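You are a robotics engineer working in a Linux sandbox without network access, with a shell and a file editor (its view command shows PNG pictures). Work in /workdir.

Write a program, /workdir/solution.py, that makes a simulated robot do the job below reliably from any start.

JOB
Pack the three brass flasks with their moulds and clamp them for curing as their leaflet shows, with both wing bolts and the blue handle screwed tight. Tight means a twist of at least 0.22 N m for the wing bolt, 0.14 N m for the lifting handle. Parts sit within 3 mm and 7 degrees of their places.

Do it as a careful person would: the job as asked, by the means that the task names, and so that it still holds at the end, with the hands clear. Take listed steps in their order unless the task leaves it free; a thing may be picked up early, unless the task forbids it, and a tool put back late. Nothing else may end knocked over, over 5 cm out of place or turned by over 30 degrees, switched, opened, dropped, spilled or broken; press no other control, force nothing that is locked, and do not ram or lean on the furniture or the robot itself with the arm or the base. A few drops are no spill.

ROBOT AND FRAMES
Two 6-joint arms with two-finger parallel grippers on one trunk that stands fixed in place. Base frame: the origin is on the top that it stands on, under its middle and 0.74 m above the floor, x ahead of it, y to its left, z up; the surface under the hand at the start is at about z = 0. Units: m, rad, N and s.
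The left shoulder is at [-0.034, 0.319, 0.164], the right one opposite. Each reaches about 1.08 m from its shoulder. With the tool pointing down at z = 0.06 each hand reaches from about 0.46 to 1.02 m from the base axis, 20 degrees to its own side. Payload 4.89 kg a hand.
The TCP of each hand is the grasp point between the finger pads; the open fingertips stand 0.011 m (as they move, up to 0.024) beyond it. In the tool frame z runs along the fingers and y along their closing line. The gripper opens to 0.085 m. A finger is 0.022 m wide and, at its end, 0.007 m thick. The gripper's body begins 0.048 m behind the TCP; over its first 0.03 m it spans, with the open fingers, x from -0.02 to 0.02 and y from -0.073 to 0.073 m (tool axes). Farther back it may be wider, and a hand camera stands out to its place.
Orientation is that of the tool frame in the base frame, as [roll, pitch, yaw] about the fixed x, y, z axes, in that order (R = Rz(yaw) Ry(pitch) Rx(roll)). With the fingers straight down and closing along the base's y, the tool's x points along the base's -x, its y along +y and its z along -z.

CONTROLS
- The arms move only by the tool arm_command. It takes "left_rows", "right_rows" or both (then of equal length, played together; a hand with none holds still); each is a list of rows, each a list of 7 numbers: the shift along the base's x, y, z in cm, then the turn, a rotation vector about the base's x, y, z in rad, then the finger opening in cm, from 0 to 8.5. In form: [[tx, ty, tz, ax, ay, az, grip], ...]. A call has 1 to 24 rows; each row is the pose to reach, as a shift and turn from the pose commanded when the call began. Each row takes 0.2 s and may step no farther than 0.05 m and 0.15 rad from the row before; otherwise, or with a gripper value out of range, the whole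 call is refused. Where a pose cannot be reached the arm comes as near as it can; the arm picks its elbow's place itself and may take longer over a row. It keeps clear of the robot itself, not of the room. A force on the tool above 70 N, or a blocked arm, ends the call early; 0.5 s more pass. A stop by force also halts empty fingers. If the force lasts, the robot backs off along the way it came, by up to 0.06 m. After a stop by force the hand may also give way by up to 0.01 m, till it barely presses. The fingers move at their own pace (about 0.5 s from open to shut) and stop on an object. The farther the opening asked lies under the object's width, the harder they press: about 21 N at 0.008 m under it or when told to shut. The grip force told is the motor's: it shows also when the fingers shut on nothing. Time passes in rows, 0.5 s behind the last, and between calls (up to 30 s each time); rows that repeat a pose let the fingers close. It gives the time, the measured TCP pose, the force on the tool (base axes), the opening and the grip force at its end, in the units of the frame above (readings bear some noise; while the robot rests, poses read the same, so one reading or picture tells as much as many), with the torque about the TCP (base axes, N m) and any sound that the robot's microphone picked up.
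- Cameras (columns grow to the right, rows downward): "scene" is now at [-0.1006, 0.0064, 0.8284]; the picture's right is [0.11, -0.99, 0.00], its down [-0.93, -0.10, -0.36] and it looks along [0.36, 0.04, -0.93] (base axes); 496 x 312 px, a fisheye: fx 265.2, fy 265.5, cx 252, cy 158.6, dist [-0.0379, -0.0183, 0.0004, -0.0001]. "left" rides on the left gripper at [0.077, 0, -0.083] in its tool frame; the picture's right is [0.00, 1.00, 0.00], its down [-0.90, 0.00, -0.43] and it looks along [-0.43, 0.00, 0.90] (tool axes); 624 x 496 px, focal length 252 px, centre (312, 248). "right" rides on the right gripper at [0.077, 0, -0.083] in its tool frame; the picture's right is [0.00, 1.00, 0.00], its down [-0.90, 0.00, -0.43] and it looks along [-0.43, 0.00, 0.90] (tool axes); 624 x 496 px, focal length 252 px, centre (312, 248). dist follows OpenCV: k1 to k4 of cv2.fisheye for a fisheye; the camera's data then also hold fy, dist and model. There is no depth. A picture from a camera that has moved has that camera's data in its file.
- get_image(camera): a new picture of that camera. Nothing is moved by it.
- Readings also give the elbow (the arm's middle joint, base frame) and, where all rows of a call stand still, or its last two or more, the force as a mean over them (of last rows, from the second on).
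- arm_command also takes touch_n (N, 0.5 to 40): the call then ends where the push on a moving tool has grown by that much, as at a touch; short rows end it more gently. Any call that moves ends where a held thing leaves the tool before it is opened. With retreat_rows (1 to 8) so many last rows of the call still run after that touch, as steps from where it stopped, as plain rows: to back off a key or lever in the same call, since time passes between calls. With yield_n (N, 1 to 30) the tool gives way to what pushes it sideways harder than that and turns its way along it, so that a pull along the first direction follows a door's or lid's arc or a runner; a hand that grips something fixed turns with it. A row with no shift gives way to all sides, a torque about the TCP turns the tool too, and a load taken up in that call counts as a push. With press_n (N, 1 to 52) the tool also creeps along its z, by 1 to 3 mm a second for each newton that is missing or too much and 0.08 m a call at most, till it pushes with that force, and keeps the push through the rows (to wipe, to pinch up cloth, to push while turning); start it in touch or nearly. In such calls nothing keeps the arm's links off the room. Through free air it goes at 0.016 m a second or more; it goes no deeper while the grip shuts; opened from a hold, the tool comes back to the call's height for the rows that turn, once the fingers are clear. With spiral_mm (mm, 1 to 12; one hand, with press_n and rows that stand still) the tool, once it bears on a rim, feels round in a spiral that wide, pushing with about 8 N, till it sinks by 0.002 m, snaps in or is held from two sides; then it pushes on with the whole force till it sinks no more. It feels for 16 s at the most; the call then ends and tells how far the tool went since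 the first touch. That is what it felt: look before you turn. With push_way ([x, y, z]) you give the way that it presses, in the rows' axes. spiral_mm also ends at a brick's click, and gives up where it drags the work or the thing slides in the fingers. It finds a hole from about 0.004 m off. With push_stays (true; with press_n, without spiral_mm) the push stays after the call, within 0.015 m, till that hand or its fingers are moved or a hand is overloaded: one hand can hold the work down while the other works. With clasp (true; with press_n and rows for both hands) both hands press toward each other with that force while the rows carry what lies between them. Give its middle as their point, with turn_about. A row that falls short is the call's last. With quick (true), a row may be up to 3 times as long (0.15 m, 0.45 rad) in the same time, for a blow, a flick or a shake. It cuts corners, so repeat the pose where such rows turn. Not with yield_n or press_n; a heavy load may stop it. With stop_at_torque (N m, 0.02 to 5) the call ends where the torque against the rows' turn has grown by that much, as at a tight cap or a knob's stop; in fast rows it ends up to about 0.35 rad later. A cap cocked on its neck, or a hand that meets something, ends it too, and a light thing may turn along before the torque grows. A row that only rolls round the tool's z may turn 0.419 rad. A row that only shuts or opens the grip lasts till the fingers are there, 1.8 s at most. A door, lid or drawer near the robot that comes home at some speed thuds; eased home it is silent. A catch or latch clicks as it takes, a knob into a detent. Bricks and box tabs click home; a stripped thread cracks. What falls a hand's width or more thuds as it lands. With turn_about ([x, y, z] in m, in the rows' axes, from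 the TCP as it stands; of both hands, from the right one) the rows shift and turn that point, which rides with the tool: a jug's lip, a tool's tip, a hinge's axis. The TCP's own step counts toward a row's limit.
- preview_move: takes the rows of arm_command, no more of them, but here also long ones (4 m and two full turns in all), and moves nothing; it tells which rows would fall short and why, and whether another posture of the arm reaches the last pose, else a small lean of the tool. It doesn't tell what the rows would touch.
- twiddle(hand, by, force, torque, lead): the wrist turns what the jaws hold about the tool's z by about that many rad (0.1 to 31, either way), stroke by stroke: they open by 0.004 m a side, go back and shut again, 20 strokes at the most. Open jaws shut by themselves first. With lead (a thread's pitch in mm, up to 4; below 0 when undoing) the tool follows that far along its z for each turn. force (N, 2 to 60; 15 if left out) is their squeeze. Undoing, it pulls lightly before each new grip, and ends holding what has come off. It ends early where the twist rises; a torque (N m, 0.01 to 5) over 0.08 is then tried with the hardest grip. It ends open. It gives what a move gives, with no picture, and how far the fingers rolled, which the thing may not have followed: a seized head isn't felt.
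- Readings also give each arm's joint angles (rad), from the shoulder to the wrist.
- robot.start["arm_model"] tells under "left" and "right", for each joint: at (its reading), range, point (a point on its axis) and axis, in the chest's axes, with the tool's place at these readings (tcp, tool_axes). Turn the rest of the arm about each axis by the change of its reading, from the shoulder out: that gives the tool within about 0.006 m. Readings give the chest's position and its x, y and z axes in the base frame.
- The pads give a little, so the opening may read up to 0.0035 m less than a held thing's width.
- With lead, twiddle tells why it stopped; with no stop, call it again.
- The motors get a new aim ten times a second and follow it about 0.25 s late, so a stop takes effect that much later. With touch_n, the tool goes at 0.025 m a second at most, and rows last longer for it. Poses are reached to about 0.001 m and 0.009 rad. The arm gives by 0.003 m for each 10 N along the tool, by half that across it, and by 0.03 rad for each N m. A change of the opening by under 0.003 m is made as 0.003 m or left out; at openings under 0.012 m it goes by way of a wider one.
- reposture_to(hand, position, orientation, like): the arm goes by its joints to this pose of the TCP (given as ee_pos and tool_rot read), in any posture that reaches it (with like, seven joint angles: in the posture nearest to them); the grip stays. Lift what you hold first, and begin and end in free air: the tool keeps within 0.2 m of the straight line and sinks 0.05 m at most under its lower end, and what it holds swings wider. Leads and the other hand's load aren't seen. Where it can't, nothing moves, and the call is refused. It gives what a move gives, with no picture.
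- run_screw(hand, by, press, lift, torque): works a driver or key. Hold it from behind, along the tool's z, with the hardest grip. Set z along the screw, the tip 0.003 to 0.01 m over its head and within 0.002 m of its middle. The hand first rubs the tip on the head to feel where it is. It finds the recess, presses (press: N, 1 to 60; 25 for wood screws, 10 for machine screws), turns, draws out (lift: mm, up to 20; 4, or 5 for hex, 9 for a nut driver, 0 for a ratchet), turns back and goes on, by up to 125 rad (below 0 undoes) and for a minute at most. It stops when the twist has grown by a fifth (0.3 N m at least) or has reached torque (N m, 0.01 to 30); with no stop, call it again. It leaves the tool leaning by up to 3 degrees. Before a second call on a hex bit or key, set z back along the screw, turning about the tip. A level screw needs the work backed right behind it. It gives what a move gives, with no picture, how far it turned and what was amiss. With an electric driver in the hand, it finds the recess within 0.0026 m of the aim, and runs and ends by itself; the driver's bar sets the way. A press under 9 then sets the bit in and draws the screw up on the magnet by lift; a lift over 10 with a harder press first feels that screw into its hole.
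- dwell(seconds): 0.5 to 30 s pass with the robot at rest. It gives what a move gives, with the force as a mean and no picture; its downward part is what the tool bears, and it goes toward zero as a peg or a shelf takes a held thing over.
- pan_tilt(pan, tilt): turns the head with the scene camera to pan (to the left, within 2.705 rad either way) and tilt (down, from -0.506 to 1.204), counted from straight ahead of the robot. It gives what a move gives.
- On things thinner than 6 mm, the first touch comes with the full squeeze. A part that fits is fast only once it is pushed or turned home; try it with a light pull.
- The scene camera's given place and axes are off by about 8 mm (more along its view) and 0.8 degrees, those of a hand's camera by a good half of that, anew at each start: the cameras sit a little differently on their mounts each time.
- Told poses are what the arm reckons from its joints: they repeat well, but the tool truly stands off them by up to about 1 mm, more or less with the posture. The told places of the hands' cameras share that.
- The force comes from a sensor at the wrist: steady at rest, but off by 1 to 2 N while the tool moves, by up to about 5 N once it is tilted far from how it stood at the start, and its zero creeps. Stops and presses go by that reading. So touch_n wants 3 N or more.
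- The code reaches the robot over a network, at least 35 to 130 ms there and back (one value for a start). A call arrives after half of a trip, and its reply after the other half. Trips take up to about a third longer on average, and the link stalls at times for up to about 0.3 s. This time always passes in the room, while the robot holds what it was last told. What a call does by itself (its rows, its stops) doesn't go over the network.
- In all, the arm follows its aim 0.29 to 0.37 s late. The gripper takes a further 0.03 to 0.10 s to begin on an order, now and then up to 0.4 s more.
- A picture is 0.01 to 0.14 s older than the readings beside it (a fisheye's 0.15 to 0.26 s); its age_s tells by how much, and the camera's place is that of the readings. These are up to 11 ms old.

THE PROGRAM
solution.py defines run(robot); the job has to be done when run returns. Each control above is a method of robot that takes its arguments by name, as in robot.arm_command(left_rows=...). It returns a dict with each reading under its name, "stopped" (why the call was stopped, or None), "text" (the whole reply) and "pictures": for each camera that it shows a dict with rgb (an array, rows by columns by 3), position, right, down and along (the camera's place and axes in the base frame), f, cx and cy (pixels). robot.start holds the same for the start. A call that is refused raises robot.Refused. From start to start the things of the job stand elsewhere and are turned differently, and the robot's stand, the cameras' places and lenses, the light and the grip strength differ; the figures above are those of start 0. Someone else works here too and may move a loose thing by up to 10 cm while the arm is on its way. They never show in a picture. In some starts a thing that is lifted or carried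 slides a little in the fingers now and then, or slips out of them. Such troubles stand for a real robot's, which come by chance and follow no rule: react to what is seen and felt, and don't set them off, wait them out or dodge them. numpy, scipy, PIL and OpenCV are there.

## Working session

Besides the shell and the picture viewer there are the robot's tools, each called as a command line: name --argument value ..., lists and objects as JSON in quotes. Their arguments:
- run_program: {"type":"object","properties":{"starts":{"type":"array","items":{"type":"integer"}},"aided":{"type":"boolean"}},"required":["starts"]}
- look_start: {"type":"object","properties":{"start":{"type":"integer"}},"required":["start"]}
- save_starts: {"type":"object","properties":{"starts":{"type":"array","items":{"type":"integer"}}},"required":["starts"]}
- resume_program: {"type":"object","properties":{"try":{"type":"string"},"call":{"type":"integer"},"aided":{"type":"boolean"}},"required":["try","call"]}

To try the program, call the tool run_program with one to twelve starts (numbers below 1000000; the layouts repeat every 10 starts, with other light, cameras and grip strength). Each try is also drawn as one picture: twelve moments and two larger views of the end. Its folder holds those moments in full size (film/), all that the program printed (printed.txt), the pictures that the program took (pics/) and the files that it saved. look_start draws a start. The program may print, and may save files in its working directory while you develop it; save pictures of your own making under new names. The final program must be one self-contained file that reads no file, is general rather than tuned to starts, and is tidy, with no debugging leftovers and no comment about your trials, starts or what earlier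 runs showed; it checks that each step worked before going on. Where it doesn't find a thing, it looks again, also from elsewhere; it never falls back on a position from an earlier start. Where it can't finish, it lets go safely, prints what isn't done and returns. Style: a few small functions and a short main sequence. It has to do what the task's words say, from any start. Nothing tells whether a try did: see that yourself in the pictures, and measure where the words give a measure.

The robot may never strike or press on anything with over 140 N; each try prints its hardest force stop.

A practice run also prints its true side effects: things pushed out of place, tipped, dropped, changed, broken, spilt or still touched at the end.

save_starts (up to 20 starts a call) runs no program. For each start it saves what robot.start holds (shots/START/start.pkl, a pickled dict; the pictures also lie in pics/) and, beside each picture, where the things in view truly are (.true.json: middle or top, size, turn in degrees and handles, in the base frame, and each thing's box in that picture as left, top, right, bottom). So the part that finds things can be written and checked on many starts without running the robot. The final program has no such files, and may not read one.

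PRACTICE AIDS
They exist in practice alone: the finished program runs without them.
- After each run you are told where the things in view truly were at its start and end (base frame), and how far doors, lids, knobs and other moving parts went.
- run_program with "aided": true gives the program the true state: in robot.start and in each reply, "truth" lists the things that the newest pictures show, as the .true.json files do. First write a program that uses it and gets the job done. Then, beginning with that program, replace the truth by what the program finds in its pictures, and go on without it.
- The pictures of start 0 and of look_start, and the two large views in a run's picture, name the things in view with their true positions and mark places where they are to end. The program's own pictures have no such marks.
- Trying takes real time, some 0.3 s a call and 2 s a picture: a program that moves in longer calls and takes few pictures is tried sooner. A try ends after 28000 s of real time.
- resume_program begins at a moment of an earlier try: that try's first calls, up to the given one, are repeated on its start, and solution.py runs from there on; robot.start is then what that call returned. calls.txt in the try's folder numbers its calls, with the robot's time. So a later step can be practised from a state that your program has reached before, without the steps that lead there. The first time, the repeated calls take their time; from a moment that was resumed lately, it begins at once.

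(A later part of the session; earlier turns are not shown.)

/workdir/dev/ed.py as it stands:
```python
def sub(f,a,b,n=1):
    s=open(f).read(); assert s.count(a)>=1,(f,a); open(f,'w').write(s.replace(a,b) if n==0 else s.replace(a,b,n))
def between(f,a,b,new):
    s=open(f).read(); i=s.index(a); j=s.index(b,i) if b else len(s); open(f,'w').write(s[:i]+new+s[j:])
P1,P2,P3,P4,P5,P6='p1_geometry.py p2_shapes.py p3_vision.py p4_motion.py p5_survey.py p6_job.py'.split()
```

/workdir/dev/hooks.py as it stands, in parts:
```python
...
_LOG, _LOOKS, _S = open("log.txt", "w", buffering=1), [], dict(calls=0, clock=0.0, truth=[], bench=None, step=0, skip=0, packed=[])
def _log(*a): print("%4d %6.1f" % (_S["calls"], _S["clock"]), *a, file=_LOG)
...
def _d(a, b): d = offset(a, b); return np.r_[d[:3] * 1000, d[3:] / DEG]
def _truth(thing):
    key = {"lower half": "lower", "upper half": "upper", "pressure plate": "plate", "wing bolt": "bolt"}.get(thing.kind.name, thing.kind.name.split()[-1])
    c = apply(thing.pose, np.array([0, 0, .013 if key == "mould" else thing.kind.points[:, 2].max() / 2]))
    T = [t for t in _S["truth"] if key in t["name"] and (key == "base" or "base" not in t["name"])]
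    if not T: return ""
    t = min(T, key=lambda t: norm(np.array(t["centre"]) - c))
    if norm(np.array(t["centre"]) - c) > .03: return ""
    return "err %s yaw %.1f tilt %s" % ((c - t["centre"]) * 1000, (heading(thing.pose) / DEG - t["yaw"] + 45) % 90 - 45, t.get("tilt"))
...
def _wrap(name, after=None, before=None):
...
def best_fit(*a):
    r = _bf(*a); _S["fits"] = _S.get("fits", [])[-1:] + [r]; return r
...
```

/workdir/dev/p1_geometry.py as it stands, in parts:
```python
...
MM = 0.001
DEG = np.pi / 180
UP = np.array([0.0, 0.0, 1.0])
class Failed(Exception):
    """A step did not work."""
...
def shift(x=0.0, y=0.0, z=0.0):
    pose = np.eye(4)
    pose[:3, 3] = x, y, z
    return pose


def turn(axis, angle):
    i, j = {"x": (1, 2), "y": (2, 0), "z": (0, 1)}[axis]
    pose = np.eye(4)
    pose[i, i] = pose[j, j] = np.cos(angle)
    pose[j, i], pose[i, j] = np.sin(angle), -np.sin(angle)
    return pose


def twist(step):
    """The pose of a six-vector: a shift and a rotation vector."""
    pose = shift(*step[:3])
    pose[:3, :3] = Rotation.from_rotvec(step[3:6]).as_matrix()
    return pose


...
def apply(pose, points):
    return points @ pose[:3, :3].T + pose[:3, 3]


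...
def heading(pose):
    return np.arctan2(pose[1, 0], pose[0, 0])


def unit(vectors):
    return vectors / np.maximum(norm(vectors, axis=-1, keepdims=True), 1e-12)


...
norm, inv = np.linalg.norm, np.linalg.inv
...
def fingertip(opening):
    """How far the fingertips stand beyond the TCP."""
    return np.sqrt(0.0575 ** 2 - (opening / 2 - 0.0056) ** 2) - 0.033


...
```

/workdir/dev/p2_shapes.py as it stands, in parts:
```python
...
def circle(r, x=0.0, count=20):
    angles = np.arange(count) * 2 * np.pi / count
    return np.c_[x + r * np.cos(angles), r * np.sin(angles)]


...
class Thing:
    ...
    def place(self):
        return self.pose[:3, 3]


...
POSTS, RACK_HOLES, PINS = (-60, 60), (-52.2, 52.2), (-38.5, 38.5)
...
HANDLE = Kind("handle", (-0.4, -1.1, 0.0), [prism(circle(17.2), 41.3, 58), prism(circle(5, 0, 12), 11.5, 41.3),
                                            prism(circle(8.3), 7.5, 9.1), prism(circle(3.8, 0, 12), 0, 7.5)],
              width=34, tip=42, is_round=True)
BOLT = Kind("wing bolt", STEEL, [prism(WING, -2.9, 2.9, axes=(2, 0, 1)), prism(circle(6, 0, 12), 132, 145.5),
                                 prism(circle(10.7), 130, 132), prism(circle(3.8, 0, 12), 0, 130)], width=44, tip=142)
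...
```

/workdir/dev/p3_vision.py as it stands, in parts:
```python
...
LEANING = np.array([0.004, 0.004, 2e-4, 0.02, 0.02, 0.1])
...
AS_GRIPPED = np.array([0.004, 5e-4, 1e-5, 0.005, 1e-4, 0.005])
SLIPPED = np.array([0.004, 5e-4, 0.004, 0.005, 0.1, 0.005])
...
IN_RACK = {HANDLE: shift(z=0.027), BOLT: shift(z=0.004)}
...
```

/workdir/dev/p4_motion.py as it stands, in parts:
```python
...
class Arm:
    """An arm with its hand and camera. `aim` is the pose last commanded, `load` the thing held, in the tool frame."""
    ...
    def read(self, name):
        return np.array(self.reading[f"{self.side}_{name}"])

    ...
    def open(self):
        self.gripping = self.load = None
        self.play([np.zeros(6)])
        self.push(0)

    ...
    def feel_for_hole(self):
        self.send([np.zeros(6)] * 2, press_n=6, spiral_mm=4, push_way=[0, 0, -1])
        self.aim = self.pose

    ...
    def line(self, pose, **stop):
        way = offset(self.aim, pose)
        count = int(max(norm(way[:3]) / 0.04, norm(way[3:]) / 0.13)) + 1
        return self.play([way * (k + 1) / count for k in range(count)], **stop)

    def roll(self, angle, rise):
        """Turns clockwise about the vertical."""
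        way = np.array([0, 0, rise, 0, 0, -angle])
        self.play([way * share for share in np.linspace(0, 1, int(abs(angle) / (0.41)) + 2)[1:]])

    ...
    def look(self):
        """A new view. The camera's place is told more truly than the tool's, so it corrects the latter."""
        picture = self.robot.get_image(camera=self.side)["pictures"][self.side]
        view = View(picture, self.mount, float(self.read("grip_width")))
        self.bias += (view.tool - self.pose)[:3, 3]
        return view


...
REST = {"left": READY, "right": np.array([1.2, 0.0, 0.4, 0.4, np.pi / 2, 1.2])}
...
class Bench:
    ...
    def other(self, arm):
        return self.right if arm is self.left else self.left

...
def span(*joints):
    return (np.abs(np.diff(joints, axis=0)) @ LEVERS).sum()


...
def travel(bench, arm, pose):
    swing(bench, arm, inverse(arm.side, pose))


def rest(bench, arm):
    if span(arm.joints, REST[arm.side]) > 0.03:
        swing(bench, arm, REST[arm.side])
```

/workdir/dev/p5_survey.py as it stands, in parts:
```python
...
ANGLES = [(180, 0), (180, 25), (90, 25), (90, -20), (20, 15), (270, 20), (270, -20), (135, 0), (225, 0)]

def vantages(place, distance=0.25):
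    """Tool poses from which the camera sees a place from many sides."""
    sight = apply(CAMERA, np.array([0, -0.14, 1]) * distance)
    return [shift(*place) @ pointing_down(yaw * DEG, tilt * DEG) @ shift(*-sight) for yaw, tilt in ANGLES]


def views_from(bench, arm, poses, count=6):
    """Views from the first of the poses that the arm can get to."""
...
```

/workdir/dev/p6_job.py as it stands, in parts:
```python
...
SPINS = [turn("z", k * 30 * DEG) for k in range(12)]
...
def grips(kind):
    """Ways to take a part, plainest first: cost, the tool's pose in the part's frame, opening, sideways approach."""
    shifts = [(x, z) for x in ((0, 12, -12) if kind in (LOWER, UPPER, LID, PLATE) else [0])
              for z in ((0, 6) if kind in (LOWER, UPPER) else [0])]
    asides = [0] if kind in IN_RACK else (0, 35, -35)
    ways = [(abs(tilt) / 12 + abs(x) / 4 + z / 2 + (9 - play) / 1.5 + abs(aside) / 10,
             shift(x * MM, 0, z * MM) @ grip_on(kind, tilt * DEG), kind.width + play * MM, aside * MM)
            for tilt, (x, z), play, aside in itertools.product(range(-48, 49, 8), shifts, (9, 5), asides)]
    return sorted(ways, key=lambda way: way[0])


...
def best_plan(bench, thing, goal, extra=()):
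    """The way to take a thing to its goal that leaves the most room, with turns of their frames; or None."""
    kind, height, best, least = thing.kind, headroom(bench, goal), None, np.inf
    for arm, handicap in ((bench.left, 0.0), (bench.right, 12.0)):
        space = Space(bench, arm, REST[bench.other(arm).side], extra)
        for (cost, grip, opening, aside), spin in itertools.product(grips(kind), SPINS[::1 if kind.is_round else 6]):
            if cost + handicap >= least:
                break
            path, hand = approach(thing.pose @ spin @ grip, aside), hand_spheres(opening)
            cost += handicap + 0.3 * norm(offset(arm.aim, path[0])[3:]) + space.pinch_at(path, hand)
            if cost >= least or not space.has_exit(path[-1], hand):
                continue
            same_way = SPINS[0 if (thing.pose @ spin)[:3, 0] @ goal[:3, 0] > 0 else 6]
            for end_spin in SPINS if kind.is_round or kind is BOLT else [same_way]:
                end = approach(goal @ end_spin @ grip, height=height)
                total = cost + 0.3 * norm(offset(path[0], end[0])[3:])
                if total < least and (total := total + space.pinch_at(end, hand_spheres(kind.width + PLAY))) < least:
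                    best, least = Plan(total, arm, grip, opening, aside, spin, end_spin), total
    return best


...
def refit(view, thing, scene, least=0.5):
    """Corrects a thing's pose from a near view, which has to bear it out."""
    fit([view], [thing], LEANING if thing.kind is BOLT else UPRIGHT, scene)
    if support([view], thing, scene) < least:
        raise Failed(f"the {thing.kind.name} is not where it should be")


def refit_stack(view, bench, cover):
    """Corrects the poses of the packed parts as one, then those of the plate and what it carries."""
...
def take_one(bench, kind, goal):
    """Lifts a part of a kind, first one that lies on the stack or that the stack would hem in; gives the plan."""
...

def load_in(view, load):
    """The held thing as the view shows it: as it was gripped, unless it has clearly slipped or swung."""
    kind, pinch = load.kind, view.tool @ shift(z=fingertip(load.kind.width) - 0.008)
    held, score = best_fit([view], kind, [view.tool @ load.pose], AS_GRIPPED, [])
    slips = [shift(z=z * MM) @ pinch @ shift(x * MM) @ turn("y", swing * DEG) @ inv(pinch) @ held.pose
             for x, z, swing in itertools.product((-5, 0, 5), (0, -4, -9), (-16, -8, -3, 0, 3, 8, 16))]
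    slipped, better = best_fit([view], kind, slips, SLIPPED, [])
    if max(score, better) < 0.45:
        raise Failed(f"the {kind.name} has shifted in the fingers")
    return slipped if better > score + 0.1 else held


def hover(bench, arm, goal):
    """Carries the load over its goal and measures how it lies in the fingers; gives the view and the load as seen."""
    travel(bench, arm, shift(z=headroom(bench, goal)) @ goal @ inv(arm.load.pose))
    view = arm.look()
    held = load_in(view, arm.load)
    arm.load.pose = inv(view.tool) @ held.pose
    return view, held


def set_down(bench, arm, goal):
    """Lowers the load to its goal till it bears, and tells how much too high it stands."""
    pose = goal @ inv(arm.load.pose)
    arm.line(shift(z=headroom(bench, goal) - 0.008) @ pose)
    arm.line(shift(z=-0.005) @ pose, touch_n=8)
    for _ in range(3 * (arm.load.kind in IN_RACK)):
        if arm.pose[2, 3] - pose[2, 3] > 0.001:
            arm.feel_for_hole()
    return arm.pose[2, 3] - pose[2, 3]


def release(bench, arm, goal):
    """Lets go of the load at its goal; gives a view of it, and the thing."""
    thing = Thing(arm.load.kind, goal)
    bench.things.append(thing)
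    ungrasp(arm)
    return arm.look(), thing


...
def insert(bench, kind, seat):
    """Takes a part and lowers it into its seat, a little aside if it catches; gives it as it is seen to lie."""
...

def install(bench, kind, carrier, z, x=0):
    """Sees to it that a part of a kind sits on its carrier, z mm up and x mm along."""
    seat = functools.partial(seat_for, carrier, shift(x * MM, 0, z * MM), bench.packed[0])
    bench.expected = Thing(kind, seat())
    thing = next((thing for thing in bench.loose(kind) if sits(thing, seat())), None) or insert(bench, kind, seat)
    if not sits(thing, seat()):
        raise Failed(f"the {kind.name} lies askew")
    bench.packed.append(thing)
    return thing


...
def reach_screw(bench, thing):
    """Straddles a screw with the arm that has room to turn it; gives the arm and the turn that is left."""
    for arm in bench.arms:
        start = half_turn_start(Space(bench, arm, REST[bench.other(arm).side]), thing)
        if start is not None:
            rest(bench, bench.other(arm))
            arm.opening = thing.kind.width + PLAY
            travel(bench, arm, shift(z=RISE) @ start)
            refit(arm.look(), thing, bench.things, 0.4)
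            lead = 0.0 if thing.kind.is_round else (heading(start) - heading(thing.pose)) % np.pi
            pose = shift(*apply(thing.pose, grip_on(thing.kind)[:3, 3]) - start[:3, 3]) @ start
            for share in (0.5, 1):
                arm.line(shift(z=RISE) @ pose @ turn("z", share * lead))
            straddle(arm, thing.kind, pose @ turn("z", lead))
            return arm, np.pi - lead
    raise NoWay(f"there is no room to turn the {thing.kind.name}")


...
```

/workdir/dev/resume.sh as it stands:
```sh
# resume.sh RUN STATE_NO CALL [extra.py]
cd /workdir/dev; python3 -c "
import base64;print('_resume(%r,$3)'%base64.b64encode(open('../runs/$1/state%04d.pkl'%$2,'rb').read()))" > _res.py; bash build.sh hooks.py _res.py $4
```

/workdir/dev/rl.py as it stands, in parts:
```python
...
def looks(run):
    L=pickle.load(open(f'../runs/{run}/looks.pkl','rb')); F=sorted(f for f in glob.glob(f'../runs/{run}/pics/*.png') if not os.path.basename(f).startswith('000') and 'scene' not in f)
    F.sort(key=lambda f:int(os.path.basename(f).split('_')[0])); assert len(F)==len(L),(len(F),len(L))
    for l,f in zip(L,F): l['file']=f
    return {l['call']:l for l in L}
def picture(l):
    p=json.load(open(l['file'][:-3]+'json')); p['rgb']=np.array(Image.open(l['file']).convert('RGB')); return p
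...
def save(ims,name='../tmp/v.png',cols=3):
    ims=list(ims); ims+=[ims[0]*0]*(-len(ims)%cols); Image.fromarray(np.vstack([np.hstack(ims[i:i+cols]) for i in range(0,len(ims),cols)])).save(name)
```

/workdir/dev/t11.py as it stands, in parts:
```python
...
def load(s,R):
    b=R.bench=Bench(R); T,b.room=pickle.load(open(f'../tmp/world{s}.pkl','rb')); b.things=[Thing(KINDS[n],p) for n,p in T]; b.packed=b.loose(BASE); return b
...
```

```bash
cd /workdir; cut -c1-330 runs/020_start8/log.txt
```

```text
 303    0.0 == handle 0.22
 305  511.4 refit handle 0.4 s 0.76 moved [-0.4  0.1  1.7] err [-0.1  0.4 -0. ] yaw -17.4 tilt 0
 322  531.9 stroke left handle 3.14 0.22 idle 2/2 0.05:4/20 0.42:6/20 0.38:4/20 0.42:3/22 0.44:4/22 0.42:6/22 0.38:5/22 0.40:2/22 0.23:3/22 at [ 312.  -159.2  217.5] F [-0.4  2.4 21.9] w 34.0 g 23
 336  549.4 stroke left handle 3.14 0.22 idle 2/3 0.05:4/23 0.42:4/22 0.42:5/22 0.40:8/22 0.35:2/21 0.45:3/22 0.44:6/22 0.38:2/22 0.23:5/22 at [ 311.9 -159.8  216.8] F [ 0.   1.7 21.8] w 34.0 g 23
 351  567.3 stroke left handle 3.14 0.22 idle 0/0 0.05:4/23 0.38:3/23 0.40:4/22 0.38:4/22 0.38:5/23 0.36:8/22 0.31:3/22 0.40:5/22 0.36:4/22 0.11:3/22 at [ 312.7 -159.9  216.2] F [ 2.5  0.5 21.8] w 34.0 g 23
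 366  585.3 stroke left handle 3.14 0.22 idle 0/0 0.05:6/20 0.35:4/22 0.38:6/20 0.35:5/22 0.36:2/22 0.42:4/22 0.38:4/21 0.38:4/21 0.38:7/21 0.09:3/21 at [ 312.9 -160.2  215.3] F [ 1.2 -1.8 21. ] w 34.0 g 23
 381  603.0 stroke left handle 3.14 0.22 idle 0/1 0.05:4/23 0.38:4/22 0.38:5/23 0.36:5/23 0.36:4/22 0.38:5/22 0.36:4/22 0.38:3/22 0.40:2/22 0.07:5/22 at [ 312.9 -160.   214.5] F [ 1.4 -1.4 21.7] w 34.0 g 23
 395  619.6 stroke left handle 3.14 0.22 idle 1/2 0.05:2/20 0.44:6/21 0.36:5/20 0.38:4/20 0.40:4/20 0.40:6/20 0.36:5/19 0.38:4/21 0.36:2/21 at [ 313.1 -160.2  213.5] F [ 2.2  0.1 21.4] w 34.0 g 23
 409  637.0 stroke left handle 3.14 0.22 idle 2/1 0.05:6/23 0.38:5/23 0.40:6/22 0.38:2/23 0.45:4/23 0.42:4/22 0.42:4/22 0.42:6/22 0.21:6/22 at [ 313.  -160.3  213. ] F [ 1.4  0.7 21.9] w 34.0 g 24
 424  654.9 stroke left handle 3.14 0.22 idle 2/2 0.05:4/23 0.42:5/22 0.40:5/23 0.40:5/22 0.40:4/22 0.42:4/22 0.42:5/22 0.40:17/22 0.18:20/19 0.05:26/20 at [ 312.5 -159.8  211. ] F [ 0.5 -2.3 19.7] w 34.0 g 22
 427  657.4 tighten handle 0.22 low@26:-92 fla@31:-91 upp@39:-91 fla@51:-91 low@69:-92 upp@82:-92 fla@94:-92 low@112:-93 upp@125:-93 fla@137:-93 pre@151:-95 cla@168:-85 cla@168:-111 lif@177:-102
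 427  657.4 == wing bolt pressure plate -82 -60
 430  667.8 refit wing bolt s 0.82 moved [1.2 1.5 0.3] err [1.  3.  0.2] yaw -0.6 tilt 1
 434  674.5 take wing bolt left cost 0.4 tilt -0 aside 0 w 0.0441 g 26.4
 436  677.9 hover left s 0.74/0.76 slid [-0.2  0.7  0.   0.3 -0. ] (free [-4.3  3.8  2.6]) miss [ 0.2  0.2 -0.4] err [ 0.3  4.  -0.6] yaw -0.4 tilt 2
 436  677.9 refit base 0.3 s 0.53 moved [-0.4 -0.8 -2.5] 
 436  677.9 refit pressure plate 0.3 s 0.54 moved [-0.   0.1 -0.9] 
 439  699.7    ! left  ['the left tool went since the first touch: [-0.0008, -0.0002, -0.0006]'] [0.7, 0.1, 5.1]
 440  713.5    ! left stopped in row 2 (left hand): it sank and bears again, or is held from two sides; the commanded pose is now the measured one ['the left tool went since the first touch: [0.0045, 0.0019, -0.0403]'] [-0.8, 0.1, 2.0]
 441  718.3    ! left stopped in row 2 (left hand): it sank and bears again, or is held from two sides; the commanded pose is now the measured one ['the left tool went since the first touch: [-0.001, -0.0006, -0.0111]'] [-1.0, 0.2, 1.9]
 441  718.3 set_down left dz 50.0 F [-1.   0.2  1.9]
 444  721.2 hover left s 0.75/0.80 slid [-0.7  0.6  0.   0.2 -0. ] (free [-2.   3.7  1.5]) miss [ 0.1 -0.1  0.7] err [ 0.4  5.1 -1.3] yaw 0.2 tilt 3
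 444  721.2 refit base 0.3 s 0.46 moved [-0.   0.   2.2] 
 444  721.2 refit pressure plate 0.3 s 0.41 moved [-0.7  0.   0.7] 
 447  733.1    ! left stopped in row 2 (left hand): it sank and bears again, or is held from two sides; the commanded pose is now the measured one ['the left tool went since the first touch: [0.0038, -0.0011, -0.0095]'] [-0.5, 0.1, 1.6]
 448  743.4    ! left stopped in row 2 (left hand): it sank and bears again, or is held from two sides; the commanded pose is now the measured one ['the left tool went since the first touch: [-0.0029, -0.0005, -0.0167]'] [-0.1, 0.0, 1.6]
 449  760.7    ! left  ['the left tool went since the first touch: [-0.0007, -0.0005, -0.0013]'] [0.1, 0.6, 6.2]
 449  760.7 set_down left dz 93.8 F [0.1 0.6 6.2]
 452  763.5 hover left s 0.51/0.72 slid [14.7 -2.8  3.5 -1.  -5.4] (free [14.7  3.5 -5.4]) miss [-0.2  0.3 -1.2] err [0.4 1.5 0.4] yaw 0.5 tilt 6
 452  763.5 refit base 0.3 s 0.45 moved [-0.5 -0.1  0.8] 
 452  763.5 refit pressure plate 0.3 s 0.54 moved [0.2 0.1 3.6] 
 455  789.1    ! left  ['the left tool went since the first touch: [-0.0003, -0.0001, -0.0015]'] [1.5, 0.1, 5.3]
 456  806.0    ! left  ['the left tool went since the first touch: [-0.001, 0.0002, -0.0015]'] [2.5, -0.9, 4.8]
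 457  823.0    ! left  ['the left tool went since the first touch: [-0.0008, 0.0003, -0.0016]'] [2.4, 0.4, 6.8]
 457  823.0 set_down left dz -0.3 F [2.4 0.4 6.8]
 460  826.1 refit base 0.3 s 0.61 moved [ 0.2 -0.2  1.1] 
 460  826.1 refit pressure plate 0.3 s 0.60 moved [-0.   0.1  0. ] 
 460  826.1 refit wing bolt 0.4 s 0.81 moved [ 0.7  0.6 -1.3] err [ 1.8  2.  -3.7] yaw -1.0 tilt 1
 460  826.1 install wing bolt pressure plate -82 -60 on carrier [-2.3 60.4 -2.5] on base [-2.9 60.9  0.3]
 460  826.1 == wing bolt pressure plate -82 60
 462  829.8 refit wing bolt s 0.64 moved [-0.   0.   0.5] err [0.7 0.8 0.2] yaw -0.3 tilt 1
 466  836.4 take wing bolt left cost 2.2 tilt -24 aside 0 w 0.0441 g 27.6
 469  841.3 hover left s 0.58/0.70 slid [-28.6   1.2  -0.3   0.4  12.3] (free [-28.6  -0.3  12.3]) miss [-0.4  0.2 -0.5] err [-1.4 13.  -3.7] yaw 0.5 tilt 1
 469  841.3 refit base 0.3 s 0.61 moved [0.1 0.4 0.3] 
 469  841.3 refit pressure plate 0.3 s 0.60 moved [ 0.2 -0.1  0.3] 
 471  849.7 set_down left dz -4.8 F [-0.2 -2.8  4.3]
 472  851.7    ! left  ['heard: thud'] [-0.9, -0.5, 2.0]
 474  853.2 refit base 0.3 s 0.45 moved [-0.3  0.5 -0.7] 
 474  853.2 refit pressure plate 0.3 s 0.45 moved [-0.1  1.9 -0.5] 
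 474  853.2 refit wing bolt 0.4 s 0.53 moved [-1.7  0.  -1.4] 
 474  853.2 install wing bolt pressure plate -82 60 on carrier [  3.6 -62.4  -0.1] on base [  2.9 -60.    2.4]
 474  853.2 == wing bolt 0.14
 476  857.8 refit wing bolt 0.4 s 0.63 moved [ 0.3 -0.   0.9] err [ 1.4  4.  -3.7] yaw -0.8 tilt 2
 485  871.1 stroke left wing bolt 1.59 0.14 idle 5/2 0.12:2/3 0.80:2/4 0.67:3/3 at [311.3 -98.5 222.7] F [-0.3 -2.8  3.3] w 44.1 g 26
 494  882.3 stroke left wing bolt 3.14 0.14 idle 2/2 0.12:2/1 0.68:3/1 0.64:0/1 0.76:4/1 0.60:0/1 0.34:3/1 at [310.9 -97.8 220.8] F [-0.6  0.5  1. ] w 43.5 g 26
 503  893.8 stroke left wing bolt 3.14 0.14 idle 3/0 0.12:3/0 0.68:2/1 0.72:3/1 0.68:6/2 0.56:7/1 0.38:4/1 at [312.1 -98.3 221.1] F [ 3.9 -1.2  1.2] w 43.5 g 24
 513  907.2 stroke left wing bolt 3.14 0.14 idle 1/1 0.12:4/3 0.56:4/4 0.56:6/4 0.48:5/3 0.52:3/3 0.60:6/2 0.30:7/2 at [313.1 -98.2 221.4] F [ 6.3 -2.9  2.5] w 43.5 g 22
 523  920.8 stroke left wing bolt 3.14 0.14 idle 3/3 0.12:4/1 0.64:4/1 0.64:8/1 0.48:7/0 0.52:7/2 0.52:7/2 0.22:8/2 at [313.  -98.  220.3] F [ 5.9 -3.   2. ] w 43.1 g 22
 534  935.7 stroke left wing bolt 3.14 0.14 idle 2/4 0.12:6/2 0.52:7/4 0.48:7/2 0.48:8/3 0.44:5/3 0.56:6/3 0.52:6/2 0.02:6/2 at [313.2 -97.9 219.9] F [ 6.1 -2.4  2.2] w 43.1 g 22
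 544  949.1 stroke left wing bolt 3.14 0.14 idle 3/2 0.12:6/3 0.56:8/4 0.48:6/4 0.56:7/4 0.52:6/3 0.56:6/2 0.34:8/3 at [312.9 -98.  219.2] F [ 6.5 -1.4  2.8] w 43.1 g 23
 555  963.0 stroke left wing bolt 3.14 0.14 idle 2/1 0.12:3/1 0.64:8/1 0.44:8/1 0.44:8/1 0.44:6/1 0.52:6/1 0.52:7/1 0.02:6/1 at [313.1 -98.1 218.3] F [ 6.  -2.8  1. ] w 43.1 g 23
 566  978.4 stroke left wing bolt 3.14 0.14 idle 1/4 0.12:5/1 0.52:6/1 0.48:7/1 0.44:6/1 0.48:7/1 0.44:7/1 0.44:6/2 0.22:7/0 at [313.4 -98.  217.8] F [ 5.8 -2.   0.5] w 43.1 g 22
 576  991.3 stroke left wing bolt 3.14 0.14 idle 4/2 0.12:6/3 0.60:6/3 0.60:5/4 0.64:6/3 0.60:10/2 0.44:5/3 0.14:5/2 at [313.8 -97.9 217.1] F [ 6.5 -3.5  2.1] w 43.1 g 23
 586 1004.6 stroke left wing bolt 3.14 0.14 idle 3/1 0.12:6/3 0.56:3/4 0.68:5/4 0.60:5/3 0.60:6/3 0.56:6/2 0.02:-2/2 at [313.3 -98.1 216.9] F [ 6.2 -3.3  2.1] w 43.1 g 22
 595 1016.9 stroke left wing bolt 3.14 0.14 idle 4/3 0.12:3/0 0.72:5/0 0.64:6/1 0.60:7/0 0.56:4/1 0.50:5/1 at [313.  -98.  215.9] F [ 6.1 -0.6  0.8] w 42.8 g 22
 605 1030.1 stroke left wing bolt 3.14 0.14 idle 2/0 0.12:5/1 0.56:6/1 0.52:5/0 0.56:5/1 0.56:4/1 0.60:6/0 0.22:5/1 at [313.1 -98.1 215.4] F [ 6.  -2.7  0.7] w 42.8 g 22
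 615 1042.8 stroke left wing bolt 3.14 0.14 idle 2/1 0.12:5/3 0.56:5/3 0.56:5/4 0.56:5/3 0.56:6/3 0.52:5/2 0.26:5/2 at [313.1 -97.8 215.1] F [ 4.8 -3.9  2.3] w 42.8 g 22
 624 1053.5    ! left stopped in row 1 (left hand): the held thing left the tool; the commanded pose is now the measured one [] [-0.5, 0.3, 0.6]
 624 1053.5    play failed: the wing bolt is not between the fingers miss [-1.4 -0.4 -1.3 -0.1  0.2 -0.1] F [-0.5  0.3  0.6] at [310.5 -97.8 213.6] q [0.88, 0.21, 1.69, 1.9, 1.57, -1.56] ['0.12:8/3', '0.32:8/3', '0.32:5/4', '0.44:5/3', '0.44:5/3', '0.44:7/3']
 624 1053.5 stroke left wing bolt 3.14 0.14 FAILED the wing bolt is not between the fingers
 624 1053.5 tighten  wing bolt 0.14 FAILED the wing bolt is not between the fingers
 639 1073.2 recognise 6 views, missing []
 641 1078.1 refit  wing bolt  0.4 FAILED the wing bolt is not where it should be
 641 1078.1 tighten  wing bolt 0.14 FAILED the wing bolt is not where it should be
 656 1098.7 recognise 6 views, missing []
 658 1103.6 refit  wing bolt  0.4 FAILED the wing bolt is not where it should be
 658 1103.6 tighten  wing bolt 0.14 FAILED the wing bolt is not where it should be
 673 1124.2 recognise 6 views, missing []
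 675 1129.5 refit  wing bolt  0.4 FAILED the wing bolt is not where it should be
 675 1129.5 tighten  wing bolt 0.14 FAILED the wing bolt is not where it should be
 689 1148.8 recognise 6 views, missing []
 691 1153.9 refit  wing bolt  0.4 FAILED the wing bolt is not where it should be
 691 1153.9 tighten  wing bolt 0.14 FAILED the wing bolt is not where it should be
 705 1173.1 recognise 6 views, missing []
 707 1178.5 refit  wing bolt  0.4 FAILED the wing bolt is not where it should be
 707 1178.5 tighten  wing bolt 0.14 FAILED the wing bolt is not where it should be
 709 1180.5 end
```

```bash
cd /workdir/dev; cat t10.py | head -60; sed -i 's/; v.tool=l\[.tool.\]; return v/; return v/' rl.py; cat > t21.py <<'EOF'
from rl import *
L=looks('020_start8'); print(list(L)[:14])
ims=[]
for c in (430,436,444,452,462,469):
    l=L[c]; im=picture(l)['rgb']; im=cv2.resize(im[90:400,212:412],None,fx=2.6,fy=2.6,interpolation=cv2.INTER_CUBIC); ims.append(im)
save(ims,cols=3)
EOF
python3 t21.py
```

```text
from t9 import *
def why(sp,q,h):
    if q is None: print('unreachable'); return
    tool,links=forward(sp.side,q); hand=carried(tool,h); own=np.vstack([hand,links])
    H=np.maximum(sp.solids[...,:3]@own[:,:3].T+sp.solids[...,3:],0); g=np.hypot(H[:,:20].max(1),H[:,20:].max(1))/own[:,3]
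    i,j=np.unravel_index(g.argmin(),g.shape); a=apart(own,sp.spheres)/own[:,3]; c=apart(hand,np.vstack([sp.pedestal,links[:20]]))/hand[:,3]
    k=a.argmin(); print('solid',i,'sphere',j,'of',len(hand),own[j],'%.2f'%g.min(),'| spheres %.2f'%a.min(),own[k],sp.spheres[(cdist(own[k:k+1,:3],sp.spheres[:,:3])-sp.spheres[:,3]).argmin()],'| self %.2f'%c.min())
if __name__=='__main__':
    b=Bench(Fake(0)); travel(b,b.left,OVERVIEW[0]); sp=Space(b,b.right); h=b.right.hand
    for f in np.linspace(0,1,5): why(sp,READY*(1-f)+f*REST['right'],h)
[305, 427, 430, 436, 444, 452, 460, 462, 469, 474, 476, 629, 631, 633]
```

View /workdir/tmp/v.png

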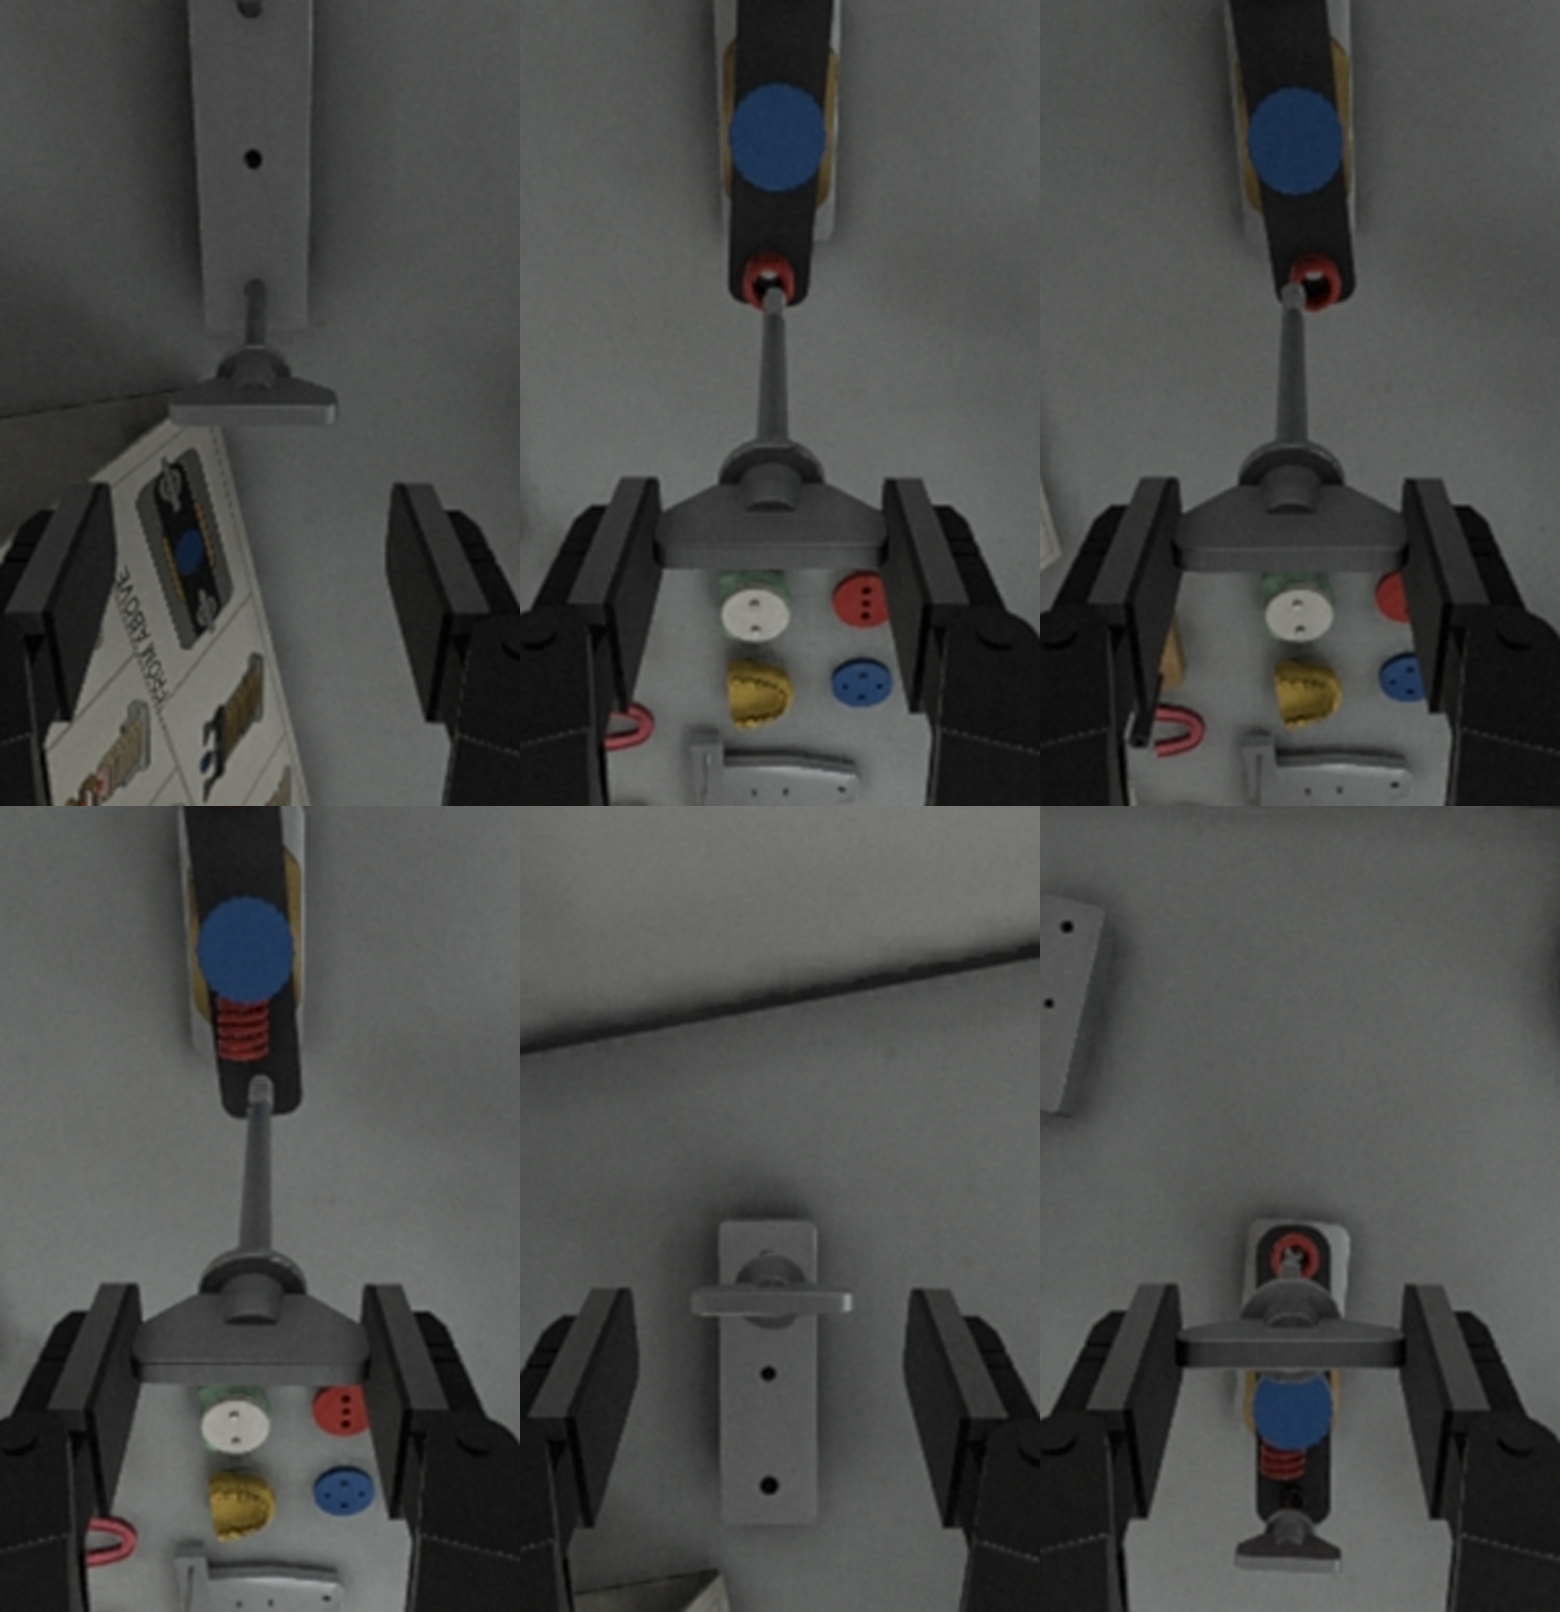

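```bash
cd /workdir/dev; cat > e12.py <<'EOF'
from ed import *
sub(P5,'''def vantages(place, distance=0.25):''','''def vantages(place, distance=0.25, angles=ANGLES):''')
sub(P5,"for yaw, tilt in ANGLES]","for yaw, tilt in angles]")
sub(P4,"    if span(arm.joints, REST[arm.side]) > 0.03:","    if span(arm.joints, REST[arm.side]) > 0.03 and not arm.load:")
sub(P4,"    def roll(self",'''    def settle(self, pose):
        """Goes to a pose, and then the little way that the arm has stayed short of it."""
        for _ in range(3):
            self.line(pose)
            self.aim = self.pose

    def roll(self''')
sub(P6,"    ways = [(abs(tilt)","    tilts = range(0 if kind is BOLT else -48, 49, 8)\n    ways = [(abs(tilt)")
sub(P6,"itertools.product(range(-48, 49, 8), shifts","itertools.product(tilts, shifts")
sub(P6,"SPINS if kind.is_round or kind is BOLT else [same_way]","SPINS if kind.is_round else SPINS[::6] if kind is BOLT else [same_way]")
between(P6,"def load_in(","def hover(",'''def load_in(views, load):
    """The held thing as the views show it: as it was gripped, unless it has clearly slipped or swung."""
    kind, tool = load.kind, views[0].tool
    pinch = tool @ shift(z=fingertip(kind.width) - 0.008)
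    held, score = best_fit(views, kind, [tool @ load.pose], AS_GRIPPED, [])
    slips = [shift(z=z * MM) @ pinch @ shift(x * MM) @ turn("y", swing * DEG) @ inv(pinch) @ held.pose
             for x, z, swing in itertools.product((-5, 0, 5), (0, -4, -9), (-16, -8, -3, 0, 3, 8, 16))]
    slipped, better = best_fit(views, kind, slips, SLIPPED, [])
    if max(score, better) < 0.45:
        raise Failed(f"the {kind.name} has shifted in the fingers")
    return slipped if better > score + 0.1 else held


''')
sub(P6,"load_in(view, arm.load)","load_in([view], arm.load)")
sub(P6,'''    for _ in range(3 * (arm.load.kind in IN_RACK)):
        if arm.pose[2, 3] - pose[2, 3] > 0.001:
            arm.feel_for_hole()
''','''    if arm.load.kind is HANDLE and arm.pose[2, 3] - pose[2, 3] > 0.001:
        arm.feel_for_hole()
''')
sub(P6,'''def install(bench''','''def sight_bolt(bench, arm, seat):
    """Measures how the held bolt hangs. Its own camera cannot tell its swing, so the other one looks from the side."""
    angles = [(heading(arm.aim) / DEG + aside, tilt) for aside in (90, -90, 120, -120, 60, -60, 140, -140, 40, -40)
              for tilt in (40, 25)]
    views = views_from(bench, bench.other(arm), vantages(seat()[:3, 3] + 0.15 * UP, 0.3, angles), 1) + [arm.look()]
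    tool = views[1].tool
    pinch = tool @ shift(z=fingertip(BOLT.width) - 0.007)
    swings = [pinch @ turn("y", swing * DEG) @ inv(pinch) @ tool @ arm.load.pose for swing in range(-20, 21, 2)]
    held, score = best_fit(views, BOLT, swings, SLIPPED, bench.things)
    if score < 0.45:
        raise Failed("the wing bolt has shifted in the fingers")
    sides, readings = [], []
    for view in views:
        bolt, _ = best_fit([view], BOLT, [held.pose], LEANING, bench.things)
        refit_stack(view, bench, bolt)
        sides.append(unit(np.cross(UP, bolt.place - view.pose[:3, 3]))[:2])
        readings.append(sides[-1] @ np.c_[bolt.place - seat()[:3, 3], bolt.pose[:3, 2]][:2])
    foot, lean = np.linalg.solve(sides, readings).T
    pose = shift(*seat()[:2, 3] + foot, held.place[2]) @ twist([0, 0, 0, -lean[1], lean[0], 0]) @ turn("z", heading(held.pose))
    arm.load.pose = inv(tool) @ pose


def insert_bolt(bench, seat):
    """Takes a bolt and passes it through a spring and the plate; then it draws the plate into line with the post."""
    plan = take_one(bench, BOLT, seat())
    arm = plan.arm
    for aside in (0.0, 0.0, 0.001, -0.001):
        for _ in range(2):
            over = shift(z=0.132) @ seat() @ plan.end_spin
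            rest(bench, bench.other(arm)) if aside else None
            travel(bench, arm, shift(z=0.012) @ over @ inv(arm.load.pose)) if _ == 0 else None
            arm.settle(over @ inv(arm.load.pose))
            sight_bolt(bench, arm, seat)
        rest(bench, bench.other(arm))
        pose = seat() @ plan.end_spin @ shift(aside) @ inv(arm.load.pose)
        arm.settle(shift(z=0.13) @ pose)
        if not arm.line(shift(z=0.012) @ pose, touch_n=5):
            post = min((apply(bench.packed[0].pose, np.array([x * MM, 0, 0])) for x in POSTS), key=lambda p: norm(p - seat()[:3, 3]))
            drift = shift(*(post - seat()[:3, 3])[:2])
            for step in [(0, 0), *circle(0.003, count=6)]:
                arm.settle(shift(*step, 0.01) @ drift @ pose)
                if arm.line(shift(*step, -0.005) @ drift @ pose, touch_n=5) and arm.pose[2, 3] - pose[2, 3] < 0.002:
                    view, thing = release(bench, arm, drift @ seat() @ plan.end_spin)
                    refit_stack(view, bench, thing)
                    refit(view, thing, bench.things, 0.4)
                    return thing
                arm.line(shift(z=0.008) @ arm.aim)
        arm.line(shift(z=0.144 + pose[2, 3] - arm.aim[2, 3]) @ arm.aim)
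    raise Failed("the wing bolt does not go into its place")


def install(bench''')
sub(P6,"None) or insert(bench, kind, seat)","None) or (\n        insert_bolt(bench, seat) if kind is BOLT else insert(bench, kind, seat))")
sub(P6,'''            refit(arm.look(), thing, bench.things, 0.4)
            lead''','''            view = arm.look()
            refit_stack(view, bench, thing)
            yaws = [thing.pose @ turn("z", yaw) for yaw in np.arange(0, np.pi, 15 * DEG)]
            seen, score = best_fit([view], thing.kind, yaws, LEANING, [])
            if score < 0.5:
                raise Failed(f"the {thing.kind.name} is not where it should be")
            base = bench.packed[0]
            axis = thing.place if thing.kind is HANDLE else min((apply(base.pose, np.array([x * MM, 0, 0])) for x in POSTS), key=lambda p: norm(p - thing.place))
            thing.pose = shift(*axis[:2], thing.place[2]) @ turn("z", heading(seen.pose))
            lead''')
open('hooks.py','a').write('''_wrap("sight_bolt", lambda r, p, b, a, seat: "s %.2f/%.2f change %s miss %s foot-seat %s lean %s other %s %s" % (*[f[1] for f in _S["fits"]], _d(a.pose @ p, a.pose @ a.load.pose), _d(a.aim, a.pose), _d(seat(), a.pose @ a.load.pose)[:3], (a.pose @ a.load.pose)[:2, 2] / DEG, b.other(a).pose[:3, 3] * 1000, _truth(Thing(BOLT, a.pose @ a.load.pose))), lambda b, a, s: a.load.pose)
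_line = Arm.line
def _ln(a, pose, **k):
    r = _line(a, pose, **k)
    if a.load and a.load.kind is BOLT: _log("    line", k, r, "foot", (a.pose @ a.load.pose)[:3, 3] * 1000, "miss", _d(pose @ a.load.pose, a.pose @ a.load.pose).round(2).tolist(), "F", a.read("force"))
    return r
Arm.line = _ln
''')
EOF
python3 e12.py; ls ../runs/020_start8/*.pkl; bash resume.sh 020_start8 427 426; grep -n "^42[3-8] " ../runs/020_start8/calls.txt
```

```text
../runs/020_start8/looks.pkl
../runs/020_start8/state0303.pkl
../runs/020_start8/state0427.pkl
../runs/020_start8/state0460.pkl
../runs/020_start8/state0474.pkl
1405 ../solution.py
423:423 654.0 s arm_command
424:424 654.9 s arm_command
425:425 655.9 s arm_command
426:426 657.4 s arm_command
427:427 657.5 s get_image
428:428 663.4 s arm_command
```

resume_program --try "020_start8" --call 426 --aided true

```text
start 8: the program ran to its end; ended at 1182 s after 351 calls; force stops 0; side effects: none; picture: runs/021_start8/film.png
truly, at the start (base frame, m): flask clamp base middle [0.312, -0.159, 0.031], turned -91.0 degrees; lower flask half middle [0.142, -0.046, 0.015], turned -100.0 degrees; bridge mould middle [0.419, 0.046, 0.013], turned -84.0 degrees; upper flask half middle [0.191, -0.273, 0.009], turned -60.0 degrees; flask lid middle [0.266, -0.429, 0.006], turned -92.0 degrees; lower flask half middle [0.22, -0.022, 0.015], turned -99.0 degrees; bridge mould middle [0.41, 0.134, 0.013], turned -77.0 degrees; upper flask half middle [0.325, -0.297, 0.009], turned -86.0 degrees; flask lid middle [0.405, -0.405, 0.006], turned -98.0 degrees; lower flask half middle [0.396, -0.05, 0.015], turned -89.0 degrees; bridge mould middle [0.22, 0.085, 0.013], turned -68.0 degrees; upper flask half middle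 [0.472, -0.063, 0.009], turned -87.0 degrees; flask lid middle [0.48, -0.214, 0.006], turned -82.0 degrees; pressure plate middle [0.4, -0.188, 0.01], turned -96.0 degrees; clamp spring middle [0.501, 0.013, 0.013], turned -79.0 degrees; clamp spring middle [0.488, 0.099, 0.013], turned -100.0 degrees
truly, at the end (base frame, m): flask clamp base middle [0.313, -0.158, 0.031], turned -90.0 degrees; lower flask half middle [0.313, -0.158, 0.026], turned -90.0 degrees; upper flask half middle [0.313, -0.158, 0.039], turned -90.0 degrees; flask lid middle [0.311, -0.159, 0.137], turned -91.0 degrees; lower flask half middle [0.312, -0.158, 0.069], turned -91.0 degrees; upper flask half middle [0.312, -0.158, 0.082], turned -91.0 degrees; flask lid middle [0.312, -0.158, 0.051], turned -90.0 degrees; lower flask half middle [0.312, -0.16, 0.112], turned -92.0 degrees; upper flask half middle [0.311, -0.16, 0.125], turned -92.0 degrees; flask lid middle [0.312, -0.159, 0.094], turned -91.0 degrees; pressure plate middle [0.312, -0.158, 0.151], turned -90.0 degrees; clamp spring middle [0.312, -0.098, 0.168], turned -79.0 degrees; clamp spring middle [0.313, -0.219, 0.168], turned -105.0 degrees; wing bolt middle [0.312, -0.098, 0.128], turned -74.0 degrees; wing bolt middle [0.313, -0.218, 0.128], turned -52.0 degrees; lifting handle middle [0.312, -0.158, 0.177], turned -97.0 degrees
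Mishap: the wing bolt lies askew.
Done.
```

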